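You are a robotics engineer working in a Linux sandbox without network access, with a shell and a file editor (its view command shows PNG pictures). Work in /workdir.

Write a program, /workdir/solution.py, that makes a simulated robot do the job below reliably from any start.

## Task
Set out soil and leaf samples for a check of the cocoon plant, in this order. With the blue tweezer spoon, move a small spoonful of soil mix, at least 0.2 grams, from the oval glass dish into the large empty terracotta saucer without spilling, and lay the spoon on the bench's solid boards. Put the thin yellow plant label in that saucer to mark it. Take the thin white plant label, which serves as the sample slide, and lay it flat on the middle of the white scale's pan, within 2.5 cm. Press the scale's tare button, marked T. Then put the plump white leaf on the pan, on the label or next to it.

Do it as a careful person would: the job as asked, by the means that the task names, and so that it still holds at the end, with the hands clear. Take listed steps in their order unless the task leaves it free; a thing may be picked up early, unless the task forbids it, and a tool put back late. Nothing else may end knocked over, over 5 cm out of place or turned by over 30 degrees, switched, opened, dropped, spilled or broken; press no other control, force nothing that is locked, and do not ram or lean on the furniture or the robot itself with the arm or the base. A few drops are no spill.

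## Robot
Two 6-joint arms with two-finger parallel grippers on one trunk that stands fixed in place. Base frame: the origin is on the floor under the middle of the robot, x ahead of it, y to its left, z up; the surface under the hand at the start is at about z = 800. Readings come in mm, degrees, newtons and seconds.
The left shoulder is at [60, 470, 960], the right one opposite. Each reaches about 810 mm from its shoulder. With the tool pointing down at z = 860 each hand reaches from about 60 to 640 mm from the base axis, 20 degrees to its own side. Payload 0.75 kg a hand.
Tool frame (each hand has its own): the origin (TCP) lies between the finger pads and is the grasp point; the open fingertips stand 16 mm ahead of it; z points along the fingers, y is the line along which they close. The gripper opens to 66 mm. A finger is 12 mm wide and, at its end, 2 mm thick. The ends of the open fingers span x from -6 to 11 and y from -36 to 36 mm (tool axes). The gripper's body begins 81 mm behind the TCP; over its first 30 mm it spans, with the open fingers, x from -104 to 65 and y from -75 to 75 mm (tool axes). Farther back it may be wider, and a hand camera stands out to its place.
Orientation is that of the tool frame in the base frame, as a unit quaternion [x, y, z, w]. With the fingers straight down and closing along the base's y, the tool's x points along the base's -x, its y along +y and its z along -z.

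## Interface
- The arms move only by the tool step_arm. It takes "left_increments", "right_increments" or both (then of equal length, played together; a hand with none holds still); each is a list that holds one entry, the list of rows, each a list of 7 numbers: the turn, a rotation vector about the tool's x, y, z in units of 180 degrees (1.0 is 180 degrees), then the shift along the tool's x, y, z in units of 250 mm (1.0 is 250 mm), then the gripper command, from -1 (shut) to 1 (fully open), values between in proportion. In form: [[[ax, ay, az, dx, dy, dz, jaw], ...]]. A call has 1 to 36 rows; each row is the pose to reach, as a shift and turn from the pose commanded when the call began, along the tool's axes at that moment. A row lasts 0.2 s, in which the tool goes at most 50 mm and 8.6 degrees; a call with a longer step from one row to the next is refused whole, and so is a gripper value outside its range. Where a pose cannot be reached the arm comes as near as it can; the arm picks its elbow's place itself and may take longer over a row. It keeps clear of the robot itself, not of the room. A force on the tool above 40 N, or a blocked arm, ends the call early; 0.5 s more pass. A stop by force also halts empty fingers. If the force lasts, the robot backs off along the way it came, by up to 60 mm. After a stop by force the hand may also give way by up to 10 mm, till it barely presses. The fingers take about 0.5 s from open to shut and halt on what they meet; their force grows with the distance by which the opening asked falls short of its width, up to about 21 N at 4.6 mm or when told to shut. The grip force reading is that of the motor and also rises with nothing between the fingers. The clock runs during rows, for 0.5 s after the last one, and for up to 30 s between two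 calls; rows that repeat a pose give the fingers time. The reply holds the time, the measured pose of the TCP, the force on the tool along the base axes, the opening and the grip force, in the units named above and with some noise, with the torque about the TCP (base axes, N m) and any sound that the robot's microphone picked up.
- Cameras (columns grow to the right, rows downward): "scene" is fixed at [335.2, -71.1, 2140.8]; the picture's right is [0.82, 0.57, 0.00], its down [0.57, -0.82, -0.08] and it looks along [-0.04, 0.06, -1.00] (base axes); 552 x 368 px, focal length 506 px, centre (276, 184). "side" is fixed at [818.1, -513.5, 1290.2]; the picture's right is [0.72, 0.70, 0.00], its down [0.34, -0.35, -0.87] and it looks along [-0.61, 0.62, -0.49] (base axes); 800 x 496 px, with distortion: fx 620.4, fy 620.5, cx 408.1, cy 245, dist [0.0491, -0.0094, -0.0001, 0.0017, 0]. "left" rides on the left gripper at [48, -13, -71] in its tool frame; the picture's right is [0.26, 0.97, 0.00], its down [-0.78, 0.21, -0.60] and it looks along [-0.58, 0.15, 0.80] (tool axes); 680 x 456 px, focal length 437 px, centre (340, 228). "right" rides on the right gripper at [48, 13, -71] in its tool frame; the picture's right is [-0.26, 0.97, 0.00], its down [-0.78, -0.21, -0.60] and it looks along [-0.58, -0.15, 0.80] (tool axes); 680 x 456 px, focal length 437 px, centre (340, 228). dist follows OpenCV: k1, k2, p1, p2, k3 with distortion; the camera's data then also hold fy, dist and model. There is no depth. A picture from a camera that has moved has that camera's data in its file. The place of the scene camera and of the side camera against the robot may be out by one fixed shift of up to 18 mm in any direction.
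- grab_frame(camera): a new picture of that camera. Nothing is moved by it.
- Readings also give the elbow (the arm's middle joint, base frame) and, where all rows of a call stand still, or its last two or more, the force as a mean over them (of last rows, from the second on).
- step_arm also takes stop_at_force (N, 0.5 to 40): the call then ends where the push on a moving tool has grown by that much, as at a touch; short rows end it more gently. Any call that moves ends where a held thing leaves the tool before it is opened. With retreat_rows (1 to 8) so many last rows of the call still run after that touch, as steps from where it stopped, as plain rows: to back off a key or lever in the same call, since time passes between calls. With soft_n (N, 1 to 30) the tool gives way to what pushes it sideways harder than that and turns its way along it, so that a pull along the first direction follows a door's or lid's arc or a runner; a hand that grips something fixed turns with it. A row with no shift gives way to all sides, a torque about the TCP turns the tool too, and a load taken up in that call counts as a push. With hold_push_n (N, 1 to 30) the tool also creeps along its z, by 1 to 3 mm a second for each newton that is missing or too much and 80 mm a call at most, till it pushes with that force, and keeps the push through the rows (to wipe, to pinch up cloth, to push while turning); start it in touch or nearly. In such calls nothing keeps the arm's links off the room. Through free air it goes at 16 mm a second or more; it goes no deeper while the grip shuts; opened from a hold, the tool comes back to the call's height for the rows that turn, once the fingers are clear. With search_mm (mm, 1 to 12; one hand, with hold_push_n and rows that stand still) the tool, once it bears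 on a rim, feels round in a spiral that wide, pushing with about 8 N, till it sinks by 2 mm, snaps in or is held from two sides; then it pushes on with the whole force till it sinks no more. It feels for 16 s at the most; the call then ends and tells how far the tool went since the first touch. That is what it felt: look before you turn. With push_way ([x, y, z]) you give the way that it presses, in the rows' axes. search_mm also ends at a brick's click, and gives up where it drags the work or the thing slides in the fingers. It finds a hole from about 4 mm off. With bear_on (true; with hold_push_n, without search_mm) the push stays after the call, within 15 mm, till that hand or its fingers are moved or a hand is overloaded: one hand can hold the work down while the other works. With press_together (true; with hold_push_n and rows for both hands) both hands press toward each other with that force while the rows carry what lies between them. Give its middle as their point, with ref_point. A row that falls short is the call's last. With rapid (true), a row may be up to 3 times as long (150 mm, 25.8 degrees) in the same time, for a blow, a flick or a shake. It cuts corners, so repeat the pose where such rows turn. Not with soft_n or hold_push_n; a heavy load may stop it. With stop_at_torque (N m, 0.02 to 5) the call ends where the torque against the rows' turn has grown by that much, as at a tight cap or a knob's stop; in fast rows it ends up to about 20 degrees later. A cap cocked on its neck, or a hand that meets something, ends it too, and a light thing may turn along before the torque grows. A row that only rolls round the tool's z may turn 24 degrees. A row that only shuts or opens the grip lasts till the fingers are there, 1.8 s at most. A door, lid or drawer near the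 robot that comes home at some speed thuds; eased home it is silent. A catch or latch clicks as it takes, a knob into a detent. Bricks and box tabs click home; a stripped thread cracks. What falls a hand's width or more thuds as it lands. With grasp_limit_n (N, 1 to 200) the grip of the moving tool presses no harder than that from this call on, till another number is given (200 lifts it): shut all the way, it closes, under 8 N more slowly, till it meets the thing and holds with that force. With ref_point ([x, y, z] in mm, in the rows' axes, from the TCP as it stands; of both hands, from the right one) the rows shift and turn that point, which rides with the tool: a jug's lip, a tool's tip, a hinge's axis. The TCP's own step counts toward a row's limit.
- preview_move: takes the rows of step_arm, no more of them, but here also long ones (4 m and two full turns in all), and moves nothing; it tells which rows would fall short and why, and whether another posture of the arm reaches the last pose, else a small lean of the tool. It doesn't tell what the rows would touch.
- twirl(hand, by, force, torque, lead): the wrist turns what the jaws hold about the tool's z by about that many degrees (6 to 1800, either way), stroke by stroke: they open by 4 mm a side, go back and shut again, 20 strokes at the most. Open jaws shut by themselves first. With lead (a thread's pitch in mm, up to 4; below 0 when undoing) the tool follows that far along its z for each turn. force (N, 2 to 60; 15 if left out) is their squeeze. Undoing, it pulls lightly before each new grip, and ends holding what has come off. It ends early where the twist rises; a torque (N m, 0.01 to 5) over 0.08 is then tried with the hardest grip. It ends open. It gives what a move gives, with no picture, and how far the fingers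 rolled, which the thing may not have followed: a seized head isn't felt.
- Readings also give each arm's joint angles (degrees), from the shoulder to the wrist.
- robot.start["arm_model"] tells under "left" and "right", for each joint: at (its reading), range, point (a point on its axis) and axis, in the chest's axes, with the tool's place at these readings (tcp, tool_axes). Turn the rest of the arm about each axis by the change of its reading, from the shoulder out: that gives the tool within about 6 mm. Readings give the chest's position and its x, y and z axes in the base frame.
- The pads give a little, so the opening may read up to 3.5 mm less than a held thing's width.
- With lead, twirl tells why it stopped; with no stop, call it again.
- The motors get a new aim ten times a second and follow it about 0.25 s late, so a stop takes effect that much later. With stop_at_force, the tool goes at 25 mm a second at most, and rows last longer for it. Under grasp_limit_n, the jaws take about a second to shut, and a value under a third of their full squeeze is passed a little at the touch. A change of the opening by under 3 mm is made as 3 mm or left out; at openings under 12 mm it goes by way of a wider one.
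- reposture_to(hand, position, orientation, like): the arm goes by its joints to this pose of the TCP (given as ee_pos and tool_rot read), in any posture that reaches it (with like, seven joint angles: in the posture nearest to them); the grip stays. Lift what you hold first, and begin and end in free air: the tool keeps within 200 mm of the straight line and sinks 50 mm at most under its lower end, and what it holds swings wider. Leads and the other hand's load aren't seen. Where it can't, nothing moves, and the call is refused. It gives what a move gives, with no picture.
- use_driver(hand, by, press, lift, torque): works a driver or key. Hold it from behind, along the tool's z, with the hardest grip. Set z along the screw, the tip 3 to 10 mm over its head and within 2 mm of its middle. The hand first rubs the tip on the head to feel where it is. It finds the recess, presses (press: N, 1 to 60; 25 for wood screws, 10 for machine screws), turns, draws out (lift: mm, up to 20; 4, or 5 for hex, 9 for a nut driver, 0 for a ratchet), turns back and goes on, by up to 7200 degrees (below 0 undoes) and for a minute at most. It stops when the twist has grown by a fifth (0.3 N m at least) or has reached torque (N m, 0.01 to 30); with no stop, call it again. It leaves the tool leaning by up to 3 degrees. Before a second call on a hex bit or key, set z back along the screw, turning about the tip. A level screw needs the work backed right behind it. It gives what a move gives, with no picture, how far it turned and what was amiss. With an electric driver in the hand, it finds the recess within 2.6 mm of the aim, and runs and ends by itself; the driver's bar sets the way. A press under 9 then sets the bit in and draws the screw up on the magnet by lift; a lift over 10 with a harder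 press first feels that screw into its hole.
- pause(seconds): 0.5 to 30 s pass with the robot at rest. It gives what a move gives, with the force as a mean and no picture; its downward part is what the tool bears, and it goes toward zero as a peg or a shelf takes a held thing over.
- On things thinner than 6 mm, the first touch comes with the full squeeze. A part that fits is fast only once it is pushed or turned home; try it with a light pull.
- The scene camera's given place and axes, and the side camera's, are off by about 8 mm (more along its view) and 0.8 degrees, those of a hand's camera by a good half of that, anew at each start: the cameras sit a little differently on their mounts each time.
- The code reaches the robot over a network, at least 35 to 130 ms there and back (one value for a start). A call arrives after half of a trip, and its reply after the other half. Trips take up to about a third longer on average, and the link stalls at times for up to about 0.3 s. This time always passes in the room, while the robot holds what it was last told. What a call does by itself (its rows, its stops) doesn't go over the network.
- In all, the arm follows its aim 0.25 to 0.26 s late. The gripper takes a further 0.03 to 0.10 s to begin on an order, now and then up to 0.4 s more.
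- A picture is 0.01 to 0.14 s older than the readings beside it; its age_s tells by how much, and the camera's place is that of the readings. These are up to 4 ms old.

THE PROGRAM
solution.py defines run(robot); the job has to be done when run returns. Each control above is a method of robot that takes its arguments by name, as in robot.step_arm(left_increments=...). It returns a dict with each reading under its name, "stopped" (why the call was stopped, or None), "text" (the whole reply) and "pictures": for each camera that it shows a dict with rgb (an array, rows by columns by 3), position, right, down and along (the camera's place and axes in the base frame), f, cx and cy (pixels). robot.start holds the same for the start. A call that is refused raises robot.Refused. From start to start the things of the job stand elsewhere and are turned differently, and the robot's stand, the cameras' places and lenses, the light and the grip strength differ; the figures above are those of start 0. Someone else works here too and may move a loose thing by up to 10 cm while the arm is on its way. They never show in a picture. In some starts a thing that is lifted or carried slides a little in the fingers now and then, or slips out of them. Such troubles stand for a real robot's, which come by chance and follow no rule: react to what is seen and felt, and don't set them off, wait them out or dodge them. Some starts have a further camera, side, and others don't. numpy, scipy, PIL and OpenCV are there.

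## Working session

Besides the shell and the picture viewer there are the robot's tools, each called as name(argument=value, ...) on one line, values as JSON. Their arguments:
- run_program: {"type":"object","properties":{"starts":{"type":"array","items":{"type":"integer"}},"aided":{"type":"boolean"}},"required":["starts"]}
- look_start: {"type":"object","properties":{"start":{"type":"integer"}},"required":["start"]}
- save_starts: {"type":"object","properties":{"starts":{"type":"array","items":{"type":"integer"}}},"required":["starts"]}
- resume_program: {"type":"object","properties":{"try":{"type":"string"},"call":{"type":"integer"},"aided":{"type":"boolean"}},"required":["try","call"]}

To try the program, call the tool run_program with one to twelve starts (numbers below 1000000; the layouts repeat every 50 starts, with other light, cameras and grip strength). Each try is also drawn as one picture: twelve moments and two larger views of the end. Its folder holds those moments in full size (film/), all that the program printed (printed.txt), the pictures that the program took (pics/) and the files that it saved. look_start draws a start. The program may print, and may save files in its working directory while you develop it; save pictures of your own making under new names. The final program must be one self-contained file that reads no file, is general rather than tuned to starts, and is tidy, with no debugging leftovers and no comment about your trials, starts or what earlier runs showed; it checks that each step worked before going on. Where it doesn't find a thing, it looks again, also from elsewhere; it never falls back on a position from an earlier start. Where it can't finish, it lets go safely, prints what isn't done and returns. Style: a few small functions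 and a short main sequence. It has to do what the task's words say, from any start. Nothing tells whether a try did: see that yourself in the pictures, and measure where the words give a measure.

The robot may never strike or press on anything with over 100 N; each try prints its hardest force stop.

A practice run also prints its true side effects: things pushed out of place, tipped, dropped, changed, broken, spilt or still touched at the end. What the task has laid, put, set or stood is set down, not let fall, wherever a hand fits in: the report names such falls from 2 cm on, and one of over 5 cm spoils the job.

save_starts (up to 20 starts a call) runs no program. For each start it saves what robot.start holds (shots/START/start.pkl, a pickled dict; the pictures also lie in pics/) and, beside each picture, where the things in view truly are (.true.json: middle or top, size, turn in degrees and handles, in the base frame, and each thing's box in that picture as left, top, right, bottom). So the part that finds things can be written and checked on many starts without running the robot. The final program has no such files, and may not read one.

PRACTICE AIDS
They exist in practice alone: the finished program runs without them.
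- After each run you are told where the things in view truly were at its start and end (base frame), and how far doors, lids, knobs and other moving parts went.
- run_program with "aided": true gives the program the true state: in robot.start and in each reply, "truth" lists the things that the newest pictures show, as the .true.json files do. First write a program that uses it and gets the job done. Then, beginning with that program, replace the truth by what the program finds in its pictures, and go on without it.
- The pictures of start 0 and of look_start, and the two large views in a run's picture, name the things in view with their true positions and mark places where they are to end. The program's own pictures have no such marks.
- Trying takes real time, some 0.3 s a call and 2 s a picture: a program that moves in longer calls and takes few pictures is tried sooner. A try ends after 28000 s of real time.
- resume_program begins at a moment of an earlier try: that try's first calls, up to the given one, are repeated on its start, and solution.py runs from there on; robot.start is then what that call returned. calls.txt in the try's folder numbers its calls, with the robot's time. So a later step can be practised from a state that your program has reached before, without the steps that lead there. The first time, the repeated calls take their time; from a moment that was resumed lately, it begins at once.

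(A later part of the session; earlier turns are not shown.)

```bash
cd /workdir && sed -n 1,420p solution.py
```

```text
"""Sets out soil and leaf samples with two soft arms, guided by their hand cameras.

Each arm first surveys its half of the bench and works out its own joint and camera errors from the
board seams and the outlines of things. Every thing is then looked at afresh before it is touched.
Lengths are in mm; a frame or pose is a 4 x 4 matrix in the base frame unless said otherwise.
"""
from collections import namedtuple
from contextlib import contextmanager, suppress
from itertools import product

import cv2
import numpy as np
from scipy.optimize import least_squares
from scipy.spatial.transform import Rotation

BENCH = 800.0          # height of the bench top
BOARD = 120.0          # width of each of its four solid boards
CLEAR = 935.0          # fingertip height that passes over everything on the boards
TIP = 16.0             # fingertips ahead of the grasp point
OPEN = 66.0
FOCAL, CENTRE = 436.6, np.array([339.5, 227.5])
PIXELS = np.mgrid[:456, :680][::-1].transpose(1, 2, 0).astype(float)

JOINTS = [0, 1, 3, 4, 5, 6]
SAG = np.array([0, -0.4, 0.35, 0, 0, 0])                  # degrees that each joint rests off its command
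FRICTION = np.array([0.18, 0.4, 0.5, 0.2, 0.28, 0.15])    # and trails it by when moving
SHOULDER_SAG, SHOULDER_FRICTION = 1.57, 0.63              # what the shoulder adds for each unit of load
# How large the unknown errors may be: joint offsets, camera turn and shift, flex under load, base height.
ERROR_SPREAD = np.array([1, 1, 1, 3, 2, 3] + [1, 1, 2.5, 6, 6, 8] + [0.01, 0.5, 0.5, 2, 2, 0.01] + [3])


class Trouble(Exception):
    """A step did not work out."""


# ---------------------------------------------------------------- geometry

def turn(vector):
    return cv2.Rodrigues(np.asarray(vector, float))[0]


def turn_of(matrix):
    return Rotation.from_matrix(matrix[:3, :3]).as_rotvec()


def pose(position=(0, 0, 0), axes=np.eye(3)):
    frame = np.eye(4)
    frame[:3, :3], frame[:3, 3] = axes, position
    return frame


def inverse(frame):
    return pose(-frame[:3, :3].T @ frame[:3, 3], frame[:3, :3].T)


def apply(frame, points):
    return np.asarray(points, float) @ frame[:3, :3].T + frame[:3, 3]


def shifted(frame, by):
    return pose(frame[:3, 3] + by, frame[:3, :3])


def raised(frame, by):
    return shifted(frame, [0, 0, by])


def nudged(frame, six):
    """The frame turned about its own origin (degrees) and shifted, both along the outer axes."""
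    return pose(frame[:3, 3] + six[3:], turn(np.radians(six[:3])) @ frame[:3, :3])


def heading(yaw, pitch=0.0):
    """Axes whose x points along the compass angle yaw, dipped by pitch."""
    return turn([0, 0, np.radians(yaw)]) @ turn([0, np.radians(pitch), 0])


def yaw_of(direction):
    return np.degrees(np.arctan2(direction[1], direction[0]))


def tip_pose(point, yaw=0.0, lean=0.0, tilt=0.0):
    """Tool pose with the fingertips at point, pointing down, by lean toward yaw and by tilt to its left."""
    axes = heading(yaw) @ turn([np.radians(tilt), 0, 0]) @ heading(0, -lean) @ np.diag([-1.0, 1.0, -1.0])
    return pose(np.asarray(point, float) - TIP * axes[:, 2], axes)


def blend(a, b, share):
    swing = turn((1 - share) * turn_of(a[:3, :3] @ b[:3, :3].T))
    return pose(a[:3, 3] + share * (b[:3, 3] - a[:3, 3]), swing @ b[:3, :3])


def distance(a, b):
    return np.linalg.norm(a[:3, 3] - b[:3, 3])


def angle(a, b):
    return np.degrees(np.linalg.norm(turn_of(a[:3, :3] @ b[:3, :3].T)))


def eased(count):
    """Shares of a way, one for each row, that start and end slowly."""
    share = np.arange(1, np.ceil(count) + 1) / np.ceil(count)
    return share - 0.4 * np.sin(2 * np.pi * share) / (2 * np.pi)


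# ---------------------------------------------------------------- moving one arm

class Chain:
    """Forward and inverse kinematics of one arm, from the robot's own model."""

    def __init__(self, start, side):
        model = start["arm_model"][side]
        chest = pose(start["chest position"], np.array(start["chest axes"]).T)
        self.home = np.radians(model["at"])[JOINTS]
        self.limits = np.radians(model["range"])[JOINTS] + np.radians([4, -4])
        self.limits[2, 0] = np.radians(20)
        self.points = apply(chest, model["point"])[JOINTS]
        axes = np.array(model["axis"])[JOINTS] @ chest[:3, :3].T
        self.axes = axes / np.linalg.norm(axes, axis=1)[:, None]
        self.tool = pose(start[side + "_ee_pos"],
                         Rotation.from_matrix(chest[:3, :3] @ np.array(model["tool_axes"]).T).as_matrix())
        self.shoulder, elbow, wrist = self.points[[1, 2, 4]]
        self.wrist = apply(inverse(self.tool), wrist)
        self.span = np.linalg.norm(elbow - self.shoulder) + np.linalg.norm(wrist - elbow)

    def forward(self, q):
        """The tool's pose and its Jacobian."""
        frame, axes, points = np.eye(4), [], []
        for axis, point, change in zip(self.axes, self.points, q - self.home):
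            axes.append(frame[:3, :3] @ axis)
            points.append(apply(frame, point))
            swing = turn(axis * change)
            frame = frame @ pose(point - swing @ point, swing)
        frame = frame @ self.tool
        return frame, np.vstack([np.cross(axes, frame[:3, 3] - points).T, np.transpose(axes)])

    def load(self, q):
        """Lever of the hand's weight about each joint, in units of 400 mm."""
        frame, jacobian = self.forward(q)
        return (jacobian[2] + np.cross(jacobian[3:].T, -120 * frame[:3, 2])[:, 2]) / 400

    def solve(self, goal, q):
        """Joint angles for goal, found from q, and what is left of the error."""
        weight = np.array([1, 1, 1, 200, 200, 200.0])
        for _ in range(40):
            frame, jacobian = self.forward(q)
            error = weight * np.r_[goal[:3, 3] - frame[:3, 3], turn_of(goal[:3, :3] @ frame[:3, :3].T)]
            if np.linalg.norm(error) < 0.02:
                break
            jacobian = jacobian * weight[:, None]
            step = np.linalg.solve(jacobian.T @ jacobian + 16 * np.eye(6), jacobian.T @ error)
            q = np.clip(q + step / max(1, np.abs(step).max() / 0.3), *self.limits.T)
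        return q, np.linalg.norm(error)


class Arm:
    """Moves the true tool of one soft arm, making up for its joint errors, sag and friction."""

    def __init__(self, robot, side):
        self.robot, self.side, self.reply = robot, side, robot.start
        self.sign = 1 if side == "left" else -1
        self.chain = Chain(robot.start, side)
        s = self.sign
        axes = [[0.256 * s, 0.967, 0], [-0.775, 0.205 * s, -0.597], [-0.577, 0.153 * s, 0.802]]
        self.drawn_mount = pose([48, -12.75 * s, -70.8], Rotation.from_matrix(np.transpose(axes)).as_matrix())
        self.mount = shifted(self.drawn_mount, [-3.5, 0, 0])     # the camera as seen from the true tool
        self.errors = np.zeros(len(ERROR_SPREAD))
        self.learned = np.zeros((2, 6))                          # further lag, going down and going up
        self.opening = OPEN
        self.rest()
        self.command, self.anchored = self.reading(), False

    def read(self, name):
        return self.reply[f"{self.side}_{name}"]

    def reading(self):
        return pose(self.read("ee_pos"), Rotation.from_quat(self.read("tool_rot")).as_matrix())

    def joints(self):
        return self.chain.solve(self.reading(), np.radians(self.read("joint angles"))[JOINTS])[0]

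    def rest(self):
        self.aim, self.direction = self.joints(), np.zeros(6)

    def anchor(self):
        """Makes the commanded pose known exactly by commanding an absolute one."""
        goal = raised(self.reading(), 5)
        self.reply = self.robot.reposture_to(
            hand=self.side, position=goal[:3, 3].tolist(), like=self.read("joint angles"),
            orientation=Rotation.from_matrix(goal[:3, :3]).as_quat().tolist())
        self.command, self.anchored = goal, True
        self.rest()

    def bend(self, q, errors):
        """How far the links truly stand from the motor angles q."""
        return np.radians(errors[:6] + errors[12:18] * self.chain.load(q))

    def camera(self, q, errors):
        links = raised(self.chain.forward(q + self.bend(q, errors))[0], errors[18])
        return links @ nudged(np.eye(4), errors[6:12]) @ self.drawn_mount

    def tool(self, q=None):
        """Where the tool truly is, at the present or the given motor angles."""
        return self.camera(self.joints() if q is None else q, self.errors) @ inverse(self.mount)

    def motors(self, goal, near):
        """Motor angles close to near that bring the true tool to goal, or None."""
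        links = goal @ self.mount @ inverse(nudged(np.eye(4), self.errors[6:12]) @ self.drawn_mount)
        links = raised(links, -self.errors[18])
        if np.linalg.norm(apply(links, self.chain.wrist) - self.chain.shoulder) > self.chain.span:
            return None
        q, error = self.chain.solve(links, near)
        return q - self.bend(q, self.errors) if error < 1 else None

    def posture(self, goal):
        """The motor angles for goal that twist the wrist least, or None."""
        found = [self.motors(goal, self.chain.home * [1, 1, 1, 1, 1, 0] + [0, 0, 0, 0, 0, roll]) for roll in (0, 2, -2)]
        return min((q for q in found if q is not None), key=lambda q: 2 * abs(q[3]) + abs(q[5]), default=None)

    def lag(self, q):
        """How far the joints stay from their command while moving as they now do."""
        load = np.eye(6)[1] * -self.chain.load(q)
        lag = SAG + SHOULDER_SAG * load - self.direction * (FRICTION + SHOULDER_FRICTION * np.abs(load))
        upward = (self.direction + 1) / 2
        return np.radians(lag) + upward * self.learned[1] + (1 - upward) * self.learned[0]

    def send(self, aims, **options):
        """Plays rows through the motor angles, leading each joint by its lag."""
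        goals = [self.command]
        for q in aims:
            moving = np.abs(q - self.aim) > 5e-4
            self.direction = np.where(moving, np.sign(q - self.aim), self.direction)
            self.aim = np.where(moving, q, self.aim)
            last, goal = goals[-1], self.chain.forward(q - self.lag(q))[0]
            count = 1 + int(max(distance(last, goal) / 45, angle(last, goal) / 8))
            goals += [blend(last, goal, (k + 1) / count) for k in range(count)]
        heard = ""
        for batch in (goals[first:first + 36] for first in range(1, len(goals), 36)):
            steps = [inverse(self.command) @ goal for goal in batch]
            rows = np.array([[*(turn_of(s) / np.pi), *(s[:3, 3] / 250), 2 * self.opening / OPEN - 1] for s in steps])
            self.reply = self.robot.step_arm(**{self.side + "_increments": [rows.tolist()]}, **options)
            self.command, heard = batch[-1], heard + self.reply["text"]
            if self.reply["stopped"]:
                self.rest()
                self.command, self.anchored = self.reading(), False
                raise Trouble(f"the {self.side} arm was stopped: {self.reply['stopped']}")
        return heard

    def path(self, q, goals, speed=32.0, spin=6.0):
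        """Motor angles, row by row from q, for straight lines through the goals, or None."""
        here, aims = self.tool(q), []
        for goal in goals:
            for share in eased(1.4 * max(distance(here, goal) / speed, angle(here, goal) / spin, 0.5)):
                q = self.motors(blend(here, goal, share), q)
                if q is None:
                    return None
                aims.append(q)
            here = goal
        return aims

    def move(self, *goals, speed=32.0, spin=6.0, within=None, wait=1):
        """Takes the tool through the goals at so many mm and degrees a row; returns the replies' text."""
        aims = self.path(self.aim, goals, speed, spin)
        if aims is None:
            raise Trouble(f"the {self.side} hand cannot reach {np.round(goals[-1][:3, 3])}")
        heard = self.send(aims + aims[-1:] * wait)
        if within:
            self.settle(aims[-1], within)
        return heard

    def settle(self, q, within):
        """Learns what each joint still lacks and closes in on the motor angles q."""
        for _ in range(4):
            now = self.joints()
            if distance(self.tool(now), self.tool(q)) < within and angle(self.tool(now), self.tool(q)) < 1.5:
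                return
            lack = np.where(np.abs(now - q) < 0.04, now - q, 0)
            self.learned[(self.direction > 0).astype(int), np.arange(6)] += 0.7 * np.clip(lack, -0.01, 0.01)
            self.aim = np.where(np.abs(lack) > 3e-3, now, q)
            self.send([q, q])

    def close_in(self, goal):
        """Goes straight to a goal where the fingers may touch something, settling just short of it."""
        here = self.tool(self.aim)
        self.move(blend(goal, here, min(1, 6 / distance(here, goal))), speed=8, within=1)
        self.move(goal, speed=3)

    def in_reach(self, frame):
        """Whether the wrist gets there with the elbow well bent; a stretched arm takes its friction for a push."""
        return np.linalg.norm(apply(frame, self.chain.wrist) - self.chain.shoulder) < self.chain.span - 30

    def above(self, frame, height=CLEAR):
        """The pose over frame with the fingertips at least that high, drawn in if it would stretch the arm."""
        frame = raised(frame, max(0, height - apply(frame, [0, 0, TIP])[2]))
        outward = apply(frame, self.chain.wrist) - self.chain.shoulder
        level = np.hypot(*outward[:2])
        excess = level - np.sqrt(max(0, (self.chain.span - 50) ** 2 - outward[2] ** 2))
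        return shifted(frame, outward * [1, 1, 0] * -max(0, excess) / level)

    def rise(self):
        here = self.tool(self.aim)
        if distance(here, self.above(here)) > 2:
            self.move(self.above(here), speed=22)
        if not self.anchored:
            self.anchor()

    def travel(self, goal, opening, within=None):
        """Rises, swings over by the joints and comes down to goal."""
        self.rise()
        self.opening, q = opening, self.posture(self.above(goal))
        if q is None:
            raise Trouble(f"the {self.side} hand cannot get over {np.round(goal[:3, 3])}")
        rows = np.degrees(np.abs(q - self.aim) / [3, 3, 4, 6, 6, 7]).max()
        aims = [self.aim + share * (q - self.aim) for share in eased(1.4 * rows + 1)]
        descent = self.path(q, [goal])
        if descent is None:
            raise Trouble(f"the {self.side} hand cannot reach {np.round(goal[:3, 3])}")
        self.send(aims + descent + descent[-1:])
        if within:
            self.settle(descent[-1], within)

    def grip(self, opening, rows=4, sink=0.0, **options):
        """Works the fingers while the hand sinks by that much, or else rests in the middle of its friction."""
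        self.rest()
        self.opening = opening
        aims = sink > 1 and self.path(self.aim, [raised(self.tool(), -sink)], speed=sink / 3) or [self.aim]
        self.send(aims + aims[-1:] * (rows - 1), **options)


# ---------------------------------------------------------------- shapes, as lists of convex parts

def ring(rx, ry, z, x=0.0, y=0.0, count=32):
    around = np.linspace(0, 2 * np.pi, count, endpoint=False)
    return np.c_[x + rx * np.cos(around), y + ry * np.sin(around), np.full(count, z)]


def lathe(*profile):
    """Points of a round body with the profile (radius, z)."""
    return np.concatenate([ring(radius, radius, z) for radius, z in profile])


def bar(*sections):
    """Corners of a body with the cross-sections (x, y from, y to, z from, z to)."""
    return np.array([[x, y, z] for x, *span in sections for y in span[:2] for z in span[2:]], float)


def fingers(gap):
    """The two wedges and their knuckles, in the tool frame."""
    wedge = np.r_[bar((-5, 0.1, 1.7, 16, 16), (5, 0.1, 1.7, 16, 16)),
                  bar((-29.3, 6.8, 33.5, -54, -54), (18.8, 6.8, 33.5, -54, -54))]
    knuckle = bar((15, 5, 27, -62, -36), (24, 6, 30, -60, -47), (26, 6, 30, -57, -51))
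    return [(part + [0, gap / 2, 0]) * [1, s, 1] for part in (wedge, knuckle) for s in (1, -1)]


PRONG = bar((-73.8, 9.6, 10.4, -3, -1.6), (-35.4, 5.4, 7.2, -2.3, 4.9), (-4, 1.5, 4.1, -0.1, 6.3))
BOWL = bar((26.3, -4.1, 4.1, 0, 6.3), (36, -8.5, 8.5, 3.3, 6.3), (64, -8.5, 8.5, 3.3, 6.3), (71, -4.9, 4.9, 3.6, 6.3),
           (36, -3.1, 3.1, -3.6, -3.6), (64, -3.1, 3.1, -3.6, -3.6))
SPOON = [BOWL, bar((-4, -4.1, 4.1, -0.1, 6.3), (26.3, -4.1, 4.1, -0.1, 6.3)), PRONG, PRONG * [1, -1, 1]]
LABEL = [bar((-50, 0, 0, -0.5, 0.5), (-37, -8, 8, -0.5, 0.5), (50, -8, 8, -0.5, 0.5))]
SCALE = [np.concatenate([ring(20, 20, z, x, y, 16) for x, y, z in product((-89.6, 89.6), (-64.6, 64.6), (15, 17.8))])]
LEAF = [np.concatenate([ring(r, r, x, count=8)[:, ::-1]
                        for x, r in ((-23, 0.8), (-14, 4.6), (0, 5.8), (14, 4.6), (23, 0.8))])]

# height and pitch: how the thing lies; turns: headings to try against its patch's length, none if it is round;
# least: overlap needed; eases: the slack to try in its colour, for an upright thing takes on the tint of the wood.
Kind = namedtuple("Kind", "colour parts height pitch turns least eases", defaults=[(0,)])
KINDS = {
    "saucer": Kind("clay", [lathe((67.7, 19.5), (68, 17.7), (58.4, 0))], 0, 0, [], 0.88),
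    "small saucer": Kind("clay", [lathe((57, 17.8), (57.9, 15.1), (48.3, 0))], 0, 0, [], 0.88),
    "pot": Kind("clay", [lathe((41, 60.5), (41, 48)), lathe((37.5, 48), (31.3, 1))], 0, 0, [], 0.65),
    "soil": Kind("grainy", [ring(138, 96, 0)], 37, 0, [0], 0.8),
    "spoon": Kind("blue", SPOON, 5, 0, [0, 180], 0.62),
    "yellow label": Kind("yellow", LABEL, 61, 0, [0, 180], 0.8),
    "scale": Kind("white", SCALE, 0, 0, [0, 90], 0.9),
    "white label": Kind("white", LABEL, 48.5, -76, [0], 0.85, (0.01, 0.045, 0.08)),
    "leaf": Kind("white", LEAF, 5, 0, [0], 0.68),
    "leaf on the scale": Kind("shadowed", LEAF, 23, 0, [0], 0.6, (0, 0.04, 0.08)),
    "button": Kind("dark", [lathe((8.5, 18), (8.5, 20.5))], 0, 0, [], 0.75),
}
ALIKE = {"leaf": "scale", "saucer": "pot"}     # the neighbour of a thing's own colour


def disc(radius):
    return cv2.getStructuringElement(cv2.MORPH_ELLIPSE, (2 * radius + 1, 2 * radius + 1))


def project(camera, points):
    local = apply(inverse(camera), points)
    return local[..., :2] / np.maximum(local[..., 2:], 3) * FOCAL + CENTRE


def rays(camera, pixels):
    return (np.asarray(pixels, float) - CENTRE) / FOCAL @ camera[:3, :2].T + camera[:3, 2]


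def hit(camera, pixels, height=0.0):
    """Where the pixels' rays meet the level plane at that height over the bench."""
    ray = rays(camera, pixels)
    return camera[:3, 3] + ray * (BENCH + height - camera[2, 3]) / np.minimum(ray[..., 2:], -1e-3)


def hull(pixels):
    return pixels[cv2.convexHull(pixels.astype(np.float32), returnPoints=False)[:, 0]]


def hulls(camera, parts):
    """The parts' outlines in the picture of a camera at that pose in their frame."""
    return [hull(project(camera, part)) for part in parts]


def filled(outlines, grow=0):
    mask = np.zeros(PIXELS.shape[:2], np.uint8)
    for outline in outlines:
        cv2.fillPoly(mask, [np.round(8 * outline).astype(np.int32)], 1, shift=3)
    return cv2.dilate(mask, disc(grow)) > 0


def outside(outlines, points):
    """How far each point lies outside the nearest of the convex outlines."""
```

```bash
cd /workdir && sed -n 420,840p solution.py
```

```text
    """How far each point lies outside the nearest of the convex outlines."""
    distances = []
    for outline in outlines:
        side = np.roll(outline, -1, 0) - outline
        normal = side[:, ::-1] * [1, -1] / (np.hypot(*side.T)[:, None] + 1e-9)
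        distances.append((points @ normal.T - (outline * normal).sum(1)).max(1))
    return np.min(distances, 0)


def soften(misfit, slack):
    """Leaves misfits under slack as they are and takes the weight off larger ones."""
    return np.sign(misfit) * slack * np.sqrt(np.log1p((misfit / slack) ** 2))


def minimise(misfit, x, slacks):
    for slack in slacks:
        x = least_squares(misfit, x + 1e-3, args=(slack,), method="lm", max_nfev=15 * len(x), xtol=1e-3, ftol=1e-3).x
    return x


def fit(camera, parts, edge, frame, spread, slacks=(12, 4, 1.2)):
    """Nudges frame, about as far as spread allows each way, till the parts' outline meets the edge points."""
    basis = np.diag(np.array(spread, float))[np.array(spread) > 0]

    def misfit(x, slack):
        return np.r_[soften(outside(hulls(inverse(nudged(frame, x @ basis)) @ camera, parts), edge), slack), x]

    return nudged(frame, minimise(misfit, np.zeros(len(basis)), slacks) @ basis)


# ---------------------------------------------------------------- reading one picture

Blob = namedtuple("Blob", "mask edge")
Sighting = namedtuple("Sighting", "name frame match edge view")


def blobs(score, free):
    """The patches where score is positive, each with points on the free part of its edge."""
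    inner = cv2.erode(free.astype(np.uint8), disc(2), borderValue=0, borderType=cv2.BORDER_CONSTANT) > 0
    fine = cv2.resize(np.where(free, score, -1).astype(np.float32), None, fx=3, fy=3) > 0
    fine = cv2.morphologyEx(fine.astype(np.uint8), cv2.MORPH_OPEN, disc(1))
    found = []
    for contour in cv2.findContours(fine, cv2.RETR_EXTERNAL, cv2.CHAIN_APPROX_NONE)[0]:
        points = (contour[:, 0] - 1) / 3
        edge = points[inner[tuple(np.round(points).astype(int).T[::-1])]]
        if cv2.contourArea(contour) > 9 * 60 and len(edge) > 40:
            found.append(Blob(filled([points]) & free, edge[::max(2, len(edge) // 80)]))
    return found


class View:
    """A picture of a hand's camera, with the motor angles at which it was taken."""

    def __init__(self, hand, rgb, q, gap):
        self.hand, self.rgb, self.q, self.gap, self.held = hand, rgb, q, gap, hand.held

    def camera(self):
        return self.hand.camera(self.q, self.hand.errors)

    def outlines(self, name, frame):
        return hulls(inverse(frame) @ self.camera(), KINDS[name].parts)

    def free(self, name=None):
        """The pixels that show neither the fingers nor what the named thing could run together with."""
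        free, known = ~filled(hulls(self.hand.mount, fingers(self.gap)), 4), self.hand.known
        if self.held:
            free &= ~filled(hulls(self.held.tool @ self.hand.mount, KINDS[self.held.name].parts), 10)
        if ALIKE.get(name) in known:
            free &= ~filled(self.outlines(ALIKE[name], known[ALIKE[name]]), 4)
        if name == "white label" and "pot" in known:
            free &= filled(self.outlines("pot", known["pot"])) | self.hand.on_boards(hit(self.camera(), PIXELS))
        return free

    def colour(self, name):
        """A map that is positive where the picture has that colour, judged against the wood's."""
        smooth = cv2.GaussianBlur(self.rgb.astype(np.float32), (0, 0), 0.8)
        r, g, b = np.log((smooth + 6) / (self.hand.wood + 6)).transpose(2, 0, 1).astype(np.float32)
        if name == "clay":
            return r - g - 0.25
        if name == "blue":
            return b - r - 0.55
        if name == "yellow":
            return np.minimum(g - b - 0.3, 0.12 - (r - g))
        if name == "white":
            cool = np.where(smooth[..., 0] > 248, 1.7 * (b - g), b - r)
            return np.minimum.reduce([np.maximum(cool - 0.115, (smooth[..., 2] - 248) / 100), g + 0.8, 0.45 - cool])
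        if name == "dark":
            return cv2.morphologyEx(g, cv2.MORPH_BLACKHAT, np.ones((101, 101))) - 0.55
        if name == "shadowed":
            size = int(3000 / (self.camera()[2, 3] - BENCH - 23))
            top = filled(self.outlines("scale", self.hand.known["scale"])) & self.free()
            top = cv2.erode(top.astype(np.uint8), disc(size // 2)) > 0
            plain = cv2.morphologyEx(np.where(top, g, np.median(g[top])), cv2.MORPH_CLOSE, disc(size // 6))
            return cv2.morphologyEx(plain, cv2.MORPH_TOPHAT, disc(size)) - 0.15
        if name == "grainy":
            size = int(np.clip(2400 / (self.camera()[2, 3] - BENCH), 7, 16))
            pits = cv2.morphologyEx(g, cv2.MORPH_BLACKHAT, disc(size)) > 0.3
            grain = cv2.morphologyEx(pits.astype(np.uint8), cv2.MORPH_CLOSE, disc(size + 4)) & (g < 0.1) | ~self.free()
            return cv2.morphologyEx(cv2.medianBlur(grain, 21), cv2.MORPH_OPEN, disc(20)) - 0.5
        return np.minimum.reduce([0.07 - np.abs(r - g), 0.1 - np.abs(b - r), g + 0.7])

    def shades(self, kind):
        colour = self.colour(kind.colour)
        return [colour + ease for ease in kind.eases]

    def find(self, name):
        """Where the picture shows things of that kind on the boards, the best match first."""
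        kind, camera, free, found = KINDS[name], self.camera(), self.free(name), []
        for colour, patch in ((colour, patch) for colour in self.shades(kind) for patch in blobs(colour, free)):
            spots = hit(camera, PIXELS[patch.mask], kind.height + np.concatenate(kind.parts)[:, 2].mean())[:, :2]
            centre = np.median(spots, 0)
            if not self.hand.on_boards(centre, 25):
                continue
            along = centre - camera[:2, 3] if kind.pitch else np.linalg.eigh(np.cov(spots.T))[1][:, 1]
            for swing in kind.turns or [0]:
                frame = pose([*centre, BENCH + kind.height], heading(yaw_of(along) + swing, kind.pitch))
                if 0.25 < patch.mask.sum() / (1 + (filled(self.outlines(name, frame)) & free).sum()) < 2:
                    frame = fit(camera, kind.parts, patch.edge, frame, [0, 0, 90 * bool(kind.turns), 100, 100, 0])
                    found.append(self.judge(name, frame, [patch], colour, free, 0.4))
        return sorted((seen for seen in found if seen.match > kind.least), key=lambda seen: -seen.match)

    def judge(self, name, frame, patches, colour, free, share):
        """Scores by overlap how well a thing at frame explains the patches, less if under that share is in view."""
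        outlines = self.outlines(name, frame)
        shown, edge = filled(outlines) & free, np.concatenate([patch.edge for patch in patches])
        whole = sum(cv2.contourArea(outline.astype(np.float32)) for outline in outlines[:2])
        own = np.logical_or.reduce([patch.mask for patch in patches])
        overlap = (shown & (own | (colour > 0))).sum() / (shown | own).sum()
        match = overlap * min(1, shown.sum() / (share * whole + 1))
        return Sighting(name, frame, match, edge[np.abs(outside(outlines, edge)) < 6], self)

    def track(self, name, frame):
        """Fits a thing that should be at about frame, an upright one only sideways; None if it is not there."""
        kind, outlines, found = KINDS[name], self.outlines(name, frame), []
        free, shown = self.free(name) & filled(outlines, 45), filled(outlines)
        spread = [0, 0, 0, 0, 3, 0] if kind.pitch else [0, 0, 3, 3, 3, 0]
        for colour in self.shades(kind):
            own = [patch for patch in blobs(colour, free) if shown[patch.mask].mean() > 0.1]
            edge = np.array([point for patch in own for point in patch.edge[outside(outlines, patch.edge) > -45]])
            if len(edge):
                fitted = fit(self.camera(), kind.parts, edge, frame, spread)
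                found.append(self.judge(name, fitted, own, colour, free, 0))
        return max((seen for seen in found if seen.match > 0.55), key=lambda seen: seen.match, default=None)

    def plan_view(self, image, frame, xs, ys):
        """The image as it lies in the frame's x-y plane, with one column for each x and one row for each y."""
        x, y = np.meshgrid(xs, ys)
        pixels = project(self.camera(), apply(frame, np.dstack([x, y, 0 * x]))).astype(np.float32)
        return cv2.remap(image.astype(np.float32), pixels, None, cv2.INTER_LINEAR)

    def grey(self):
        return np.log(self.rgb.mean(2, dtype=np.float32) + 10)

    def seams(self):
        """Two pixels on each of the dark joints between the boards."""
        camera, bench = self.camera(), pose([0, 0, BENCH])
        xs, ys = np.arange(200, 700, 0.5), np.arange(-600, 600, 1.0)
        x, y = np.meshgrid(xs, ys)
        wood = cv2.medianBlur(((self.colour("wood") > 0) & self.free()).astype(np.uint8), 13)
        wood = self.plan_view(cv2.erode(wood, disc(5)), bench, xs, ys) > 0.99
        wood &= np.hypot(x - camera[0, 3], y - camera[1, 3]) < 520
        grey = cv2.GaussianBlur(self.plan_view(self.grey(), bench, xs, ys), (0, 0), 1.2, sigmaY=3)
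        before, after = np.roll(grey, 1, 1), np.roll(grey, -1, 1)
        depth = np.minimum(np.roll(grey, 6, 1), np.roll(grey, -6, 1)) - grey
        ridge = wood & (depth > 0.022) & (grey <= before) & (grey < after)
        pieces = cv2.connectedComponents(ridge.astype(np.uint8))[1]
        ridge &= np.bincount(pieces.ravel())[pieces] > 22
        x = x[ridge] + 0.25 * (before - after)[ridge] / (before - 2 * grey + after)[ridge]
        return [project(camera, np.c_[ends, [BENCH, BENCH]]) for ends in straight_lines(x, y[ridge])]


def straight_lines(x, y):
    """Two points on each line, nearly along y, that many of the given points lie on."""
    while len(x) > 40:
        tries = (np.abs(x - x[i] - slope * (y - y[i])) < 1
                 for i in range(0, len(x), 15) for slope in np.arange(-0.2, 0.2, 0.005))
        on = near = max(tries, key=np.sum)
        if near.sum() <= 40:
            return
        for _ in range(2):
            line = np.polyfit(y[on], x[on], 1)
            off = np.abs(x - np.polyval(line, y))
            on = off < max(0.6, np.sort(off)[20])
        ends = y[on].mean() + np.array([-1, 1]) * y[on].std()
        yield np.c_[np.polyval(line, ends), ends]
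        x, y = x[(off > 8) & ~near], y[(off > 8) & ~near]


# ---------------------------------------------------------------- calibration

def wood_colour(views):
    """The warmer of the pale colours on the bench."""
    colours = np.concatenate([cv2.blur(view.rgb, (3, 3))[:230:4, ::4].reshape(-1, 3) for view in views]) + 1.0
    warmth = np.log(colours[:, 0] / colours[:, 2])
    pale = (colours.min(1) > 0.55 * np.percentile(colours.min(1), 80)) & (np.abs(warmth - 0.15) < 0.3)
    low, high = np.percentile(warmth[pale], [60, 85])
    return np.median(colours[pale & (warmth > low) & (warmth < high)], 0)


def true_mount(mount, views):
    """How the camera sits against the fingertips, which stay dark in all pictures."""
    still = np.sort([view.rgb.mean(2) for view in views], 0)[-len(views) // 4]
    dark = blobs(np.percentile(still, [15, 60]).mean() - still, np.ones(still.shape, bool))
    edge = np.concatenate([edge[outside([hull(edge)], edge) > -3] for mask, edge in dark if mask.sum() > 5000])
    wedges = fingers(OPEN)[:2]
    mount = inverse(fit(mount, wedges, edge, np.eye(4), [0.5, 0.5, 0.5, 8, 8, 8], (30, 10, 3, 1))) @ mount
    if np.mean(np.abs(outside(hulls(mount, wedges), edge)) < 3) < 0.7:
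        raise Trouble("the fingers cannot be made out in the pictures")
    return mount


def grouped(sightings):
    """The sightings gathered by thing and place, the best attested first."""
    groups = []
    for seen in sorted(sightings, key=lambda seen: -seen.match):
        same = [group for group in groups if group[0].name == seen.name and distance(group[0].frame, seen.frame) < 25]
        if same:
            same[0].append(seen)
        else:
            groups.append([seen])
    return sorted(groups, key=lambda group: -sum(seen.match ** 4 for seen in group))


def seam_places(seams):
    """The x of each seam, and the x from which they lie whole boards away."""
    places = np.array([hit(view.camera(), line)[:, 0].mean() for view, line in seams])
    return places, np.angle(np.exp(2j * np.pi * places / BOARD).sum()) * BOARD / (2 * np.pi)


def adjust(hand, seams, groups, slacks):
    """Finds the arm's errors with which all pictures agree; with no groups, only on the seams' direction."""
    views = {view for view, _ in seams} | {seen.view for group in groups for seen in group}
    places, origin = seam_places(seams)
    places = origin + BOARD * np.round((places - origin) / BOARD)
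    count = len(ERROR_SPREAD)

    def misfit(x, slack):
        cameras = {view: hand.camera(view.q, x[:count] * ERROR_SPREAD) for view in views}
        pieces = [x[:count], x[count:] / 100]
        for (view, line), place in zip(seams, places + x[count]):
            camera = cameras[view]
            place = place if groups else hit(camera, line)[:, 0].mean()
            normal = np.cross([0, 1, 0], [place, 0, BENCH] - camera[:3, 3])
            pieces.append(1.5 * soften(rays(camera, line) @ normal * FOCAL / np.hypot(*normal @ camera[:3, :2]), slack))
        for group, (yaw, dx, dy) in zip(groups, x[count + 1:].reshape(-1, 3)):
            local = inverse(nudged(group[0].frame, [0, 0, yaw, dx, dy, 0]))
            for seen in group:
                outlines = hulls(local @ cameras[seen.view], KINDS[seen.name].parts)
                pieces.append(0.3 * soften(outside(outlines, seen.edge[::2]), slack))
        return np.concatenate(pieces)

    start = np.r_[hand.errors / ERROR_SPREAD, np.zeros(1 + 3 * len(groups))]
    hand.errors = minimise(misfit, start, slacks)[:count] * ERROR_SPREAD


# ---------------------------------------------------------------- one arm with its camera

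# Views of an arm's half of the bench: x, distance from the middle, camera range, inward yaw and lean.
SURVEY = [(400, 260, 380, 0, -10), (320, 270, 340, 40, -10), (400, 30, 380, 50, 5), (560, 200, 360, 20, 20),
          (450, 250, 300, 80, 20), (330, 280, 300, 110, 10), (450, 330, 330, 45, -8), (570, 330, 330, -25, 10),
          (600, 220, 290, 0, 28), (430, 250, 280, -35, -10)]
# What a hand has to keep clear of: half length, half width, rounding and height.
BLOCKS = {"saucer": (0, 0, 68, 20), "small saucer": (0, 0, 58, 18), "pot": (0, 0, 42, 62),
          "soil": (48, 0, 115, 53), "scale": (90, 65, 20, 19)}
SUPPORTS = {"yellow label": "pot", "button": "scale", "leaf on the scale": "scale"}
# How things are held: the squeeze, and the least and the greatest gap that the fingers then read.
GRIPS = {"spoon": (200, 4, 11), "yellow label": (5, 13, 18), "white label": (5, 13, 18),
         "leaf": (3, 6, 24), "leaf on the scale": (3, 6, 24)}

Held = namedtuple("Held", "name tool origin")     # the tool in the thing's frame; the frame it was taken from
Way = namedtuple("Way", "cost poses opening")     # one way to do something: tool poses to go through


def hand_points(gap):
    """Points along the fingers and under their rack and the housings on both sides of it, in the tool frame."""
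    edges = [np.linspace(wedge[:8:2], wedge[8::2], 9).reshape(-1, 3) for wedge in fingers(gap)[:2]]
    rack = list(product((-28, 28), np.linspace(-75, 75, 7), [-72]))
    profile = (-112, -115), (-100, -90), (-65, -100), (48, -64), (65, -80)
    housings = [(x, y, z) for x, z in profile for y in (-28, 0, 28)]
    return np.concatenate(edges + [rack, housings])


def hover(tool):
    """The pose from which the fingers come down to tool."""
    return raised(tool @ pose([0, 0, -25]), 15)


class Hand(Arm):
    """An arm with what its camera has shown of the bench and what its fingers hold."""

    def __init__(self, robot, side, landmarks, others):
        super().__init__(robot, side)
        self.landmarks, self.names = landmarks, landmarks + others
        self.wood = self.front = self.held = None
        self.known, self.guesses = {}, []
        self.holes = []            # spots dug in the soil
        self.rearward = None       # the way from the scale's button to its pan
        self.clicked = False       # whether the tare button has clicked
        self.fumbled = False       # whether the last thing held was lost rather than set down
        self.misses = 0            # grasps in a row that came to nothing

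    def on_boards(self, points, margin=0):
        return np.abs(points[..., 0] - self.front - 2 * BOARD) < 2 * BOARD + margin

    def outward(self, frame):
        return yaw_of(frame[:3, 3] - self.chain.shoulder)

    def go(self, goal, opening=OPEN, within=None):
        """Goes to goal over everything on the boards."""
        if not self.held:
            return self.travel(goal, opening, within)
        self.move(*self.route(goal), goal, speed=22, within=within)
        self.check_grip()

    def bulk(self, opening):
        """Points of the hand and of what it holds, in the tool frame."""
        load = [apply(inverse(self.held.tool), part) for part in KINDS[self.held.name].parts] if self.held else []
        return np.concatenate([hand_points(opening), *load])

    def route(self, goal):
        """The ends of a straight line that carries a held thing to over goal, no higher than is needed."""
        here, bulk = self.tool(self.aim), self.bulk(self.read("finger_gap"))
        for arrival, departure in product(np.linspace(BENCH + 30, CLEAR, 8), repeat=2):
            ends = self.above(here, departure), self.above(goal, arrival)
            swept = np.concatenate([apply(blend(*ends, share), bulk) for share in np.linspace(0, 1, 16)])
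            if self.room(swept).min() > 18 and swept[:, 2].min() > BENCH + 28:
                break
        return ends

    def park(self):
        self.go(tip_pose([300, 380 * self.sign, 1060]))

    def look(self):
        rgb = self.robot.grab_frame(camera=self.side)["pictures"][self.side]["rgb"]
        return View(self, rgb, self.joints(), self.read("finger_gap"))

    def view_pose(self, point, reach, axes):
        """The pose with those axes from which the camera shows point at that range, beside what is held."""
        pixel = [340, 140]
        if self.held:
            pixel = [490, 65] if self.held.name == "spoon" else [340 + 220 * self.sign, 110]
        ray = rays(pose(axes=axes) @ self.mount, pixel)
        return pose(point - axes @ self.mount[:3, 3] - reach * ray / np.linalg.norm(ray), axes)

    def look_at(self, frame, reach):
        """A picture of the place; a held spoon stays level."""
        if self.held and self.held.name == "spoon":
            choices = [nudged(self.tool(self.aim), [0, 0, swing, 0, 0, 0]) for swing in (0, -20, 20, -40, 40)]
        else:
            choices = [tip_pose([0, 0, 0], self.outward(frame), lean) for lean in (0, -15, 15, -30, 30, 45)]
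        goals = [self.view_pose(frame[:3, 3], reach, choice[:3, :3]) for choice in choices]
        goals = [goal for goal in goals if goal[0, 3] > 150 and self.room(apply(goal, self.bulk(OPEN))).min() > 10]
        costs = [k + self.strain([goal]) for k, goal in enumerate(goals)]
        if min(costs, default=np.inf) < np.inf:
            self.go(goals[np.argmin(costs)])
        return self.look()

    def survey(self):
        """Looks over this half of the bench; the first time, that also calibrates the arm."""
        views = []
        for x, y, reach, yaw, lean in SURVEY:
            axes = tip_pose([0, 0, 0], -self.sign * yaw, lean)[:3, :3]
            self.go(self.view_pose(np.array([x, self.sign * y, BENCH]), reach, axes))
            views.append(self.look())
        if self.front is None:
            self.calibrate(views)
        self.guesses = [group[0] for group in grouped(self.sight(views, self.names))]
        self.known.update({seen.name: seen.frame for seen in reversed(self.guesses)})

    def sight(self, views, names):
        """What the views show of those kinds; a patch counts for the kind that explains it best."""
        found = []
        for view in views:
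            rivals = sorted((seen for name in names for seen in view.find(name)), key=lambda seen: -seen.match)
            found += [seen for k, seen in enumerate(rivals)
                      if not any(np.ptp([seen.edge.mean(0), rival.edge.mean(0)], 0).max() < 25
                                 and KINDS[seen.name].colour == KINDS[rival.name].colour for rival in rivals[:k])]
        return [seen for seen in found if seen.name != "pot" or self.sign * seen.frame[1, 3] > 0]

    def calibrate(self, views):
        self.wood = wood_colour(views)
        self.mount = true_mount(self.mount, views)
        seams = [(view, line) for view in views for line in view.seams()]
        if len(seams) < 6:
            raise Trouble("too few board seams are in view")
        adjust(self, seams, [], (8, 2))
        for slacks in ((8, 2), (1, 0.5), None):
            places, origin = seam_places(seams)
            self.front = 185 + (origin - 185) % BOARD
            seams = [seam for seam, x in zip(seams, places) if x < self.front + 3.6 * BOARD]
            if slacks:
                groups = grouped([seen for seen in self.sight(views, self.landmarks) if seen.match > 0.85])
                adjust(self, seams, [group for group in groups if len(group) > 1], slacks)

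    def find_near(self, name, frame, reach):
        """The thing as a picture that is centred on it shows it, or None if it is nowhere near frame."""
        for factor in (1, 1.7, 1, 1):
            found = [seen for seen in self.look_at(frame, reach * factor).find(name)
                     if distance(seen.frame, frame) < 150]
            if found and factor == 1 and distance(found[0].frame, frame) < 25:
                return found[0]
            if not found and factor > 1:
                break
            frame = found[0].frame if found else frame
        return None

    def locate(self, name):
        """Looks at the thing afresh, and searches for it if it is not where it was last seen."""
        reach = 190 + 1.1 * np.ptp(np.concatenate(KINDS[name].parts)[:, 1])
        for search in range(3):
            if search and not self.held:
                self.survey()
            places = [self.known[key] for key in (name, SUPPORTS.get(name)) if key in self.known]
            places += [seen.frame for seen in self.guesses if seen.name == name][1:3]
            for place in places:
                seen = self.find_near(name, place, reach)
                if seen:
                    self.known[name] = seen.frame
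                    return seen
        raise Trouble(f"the {name} was not found")
```

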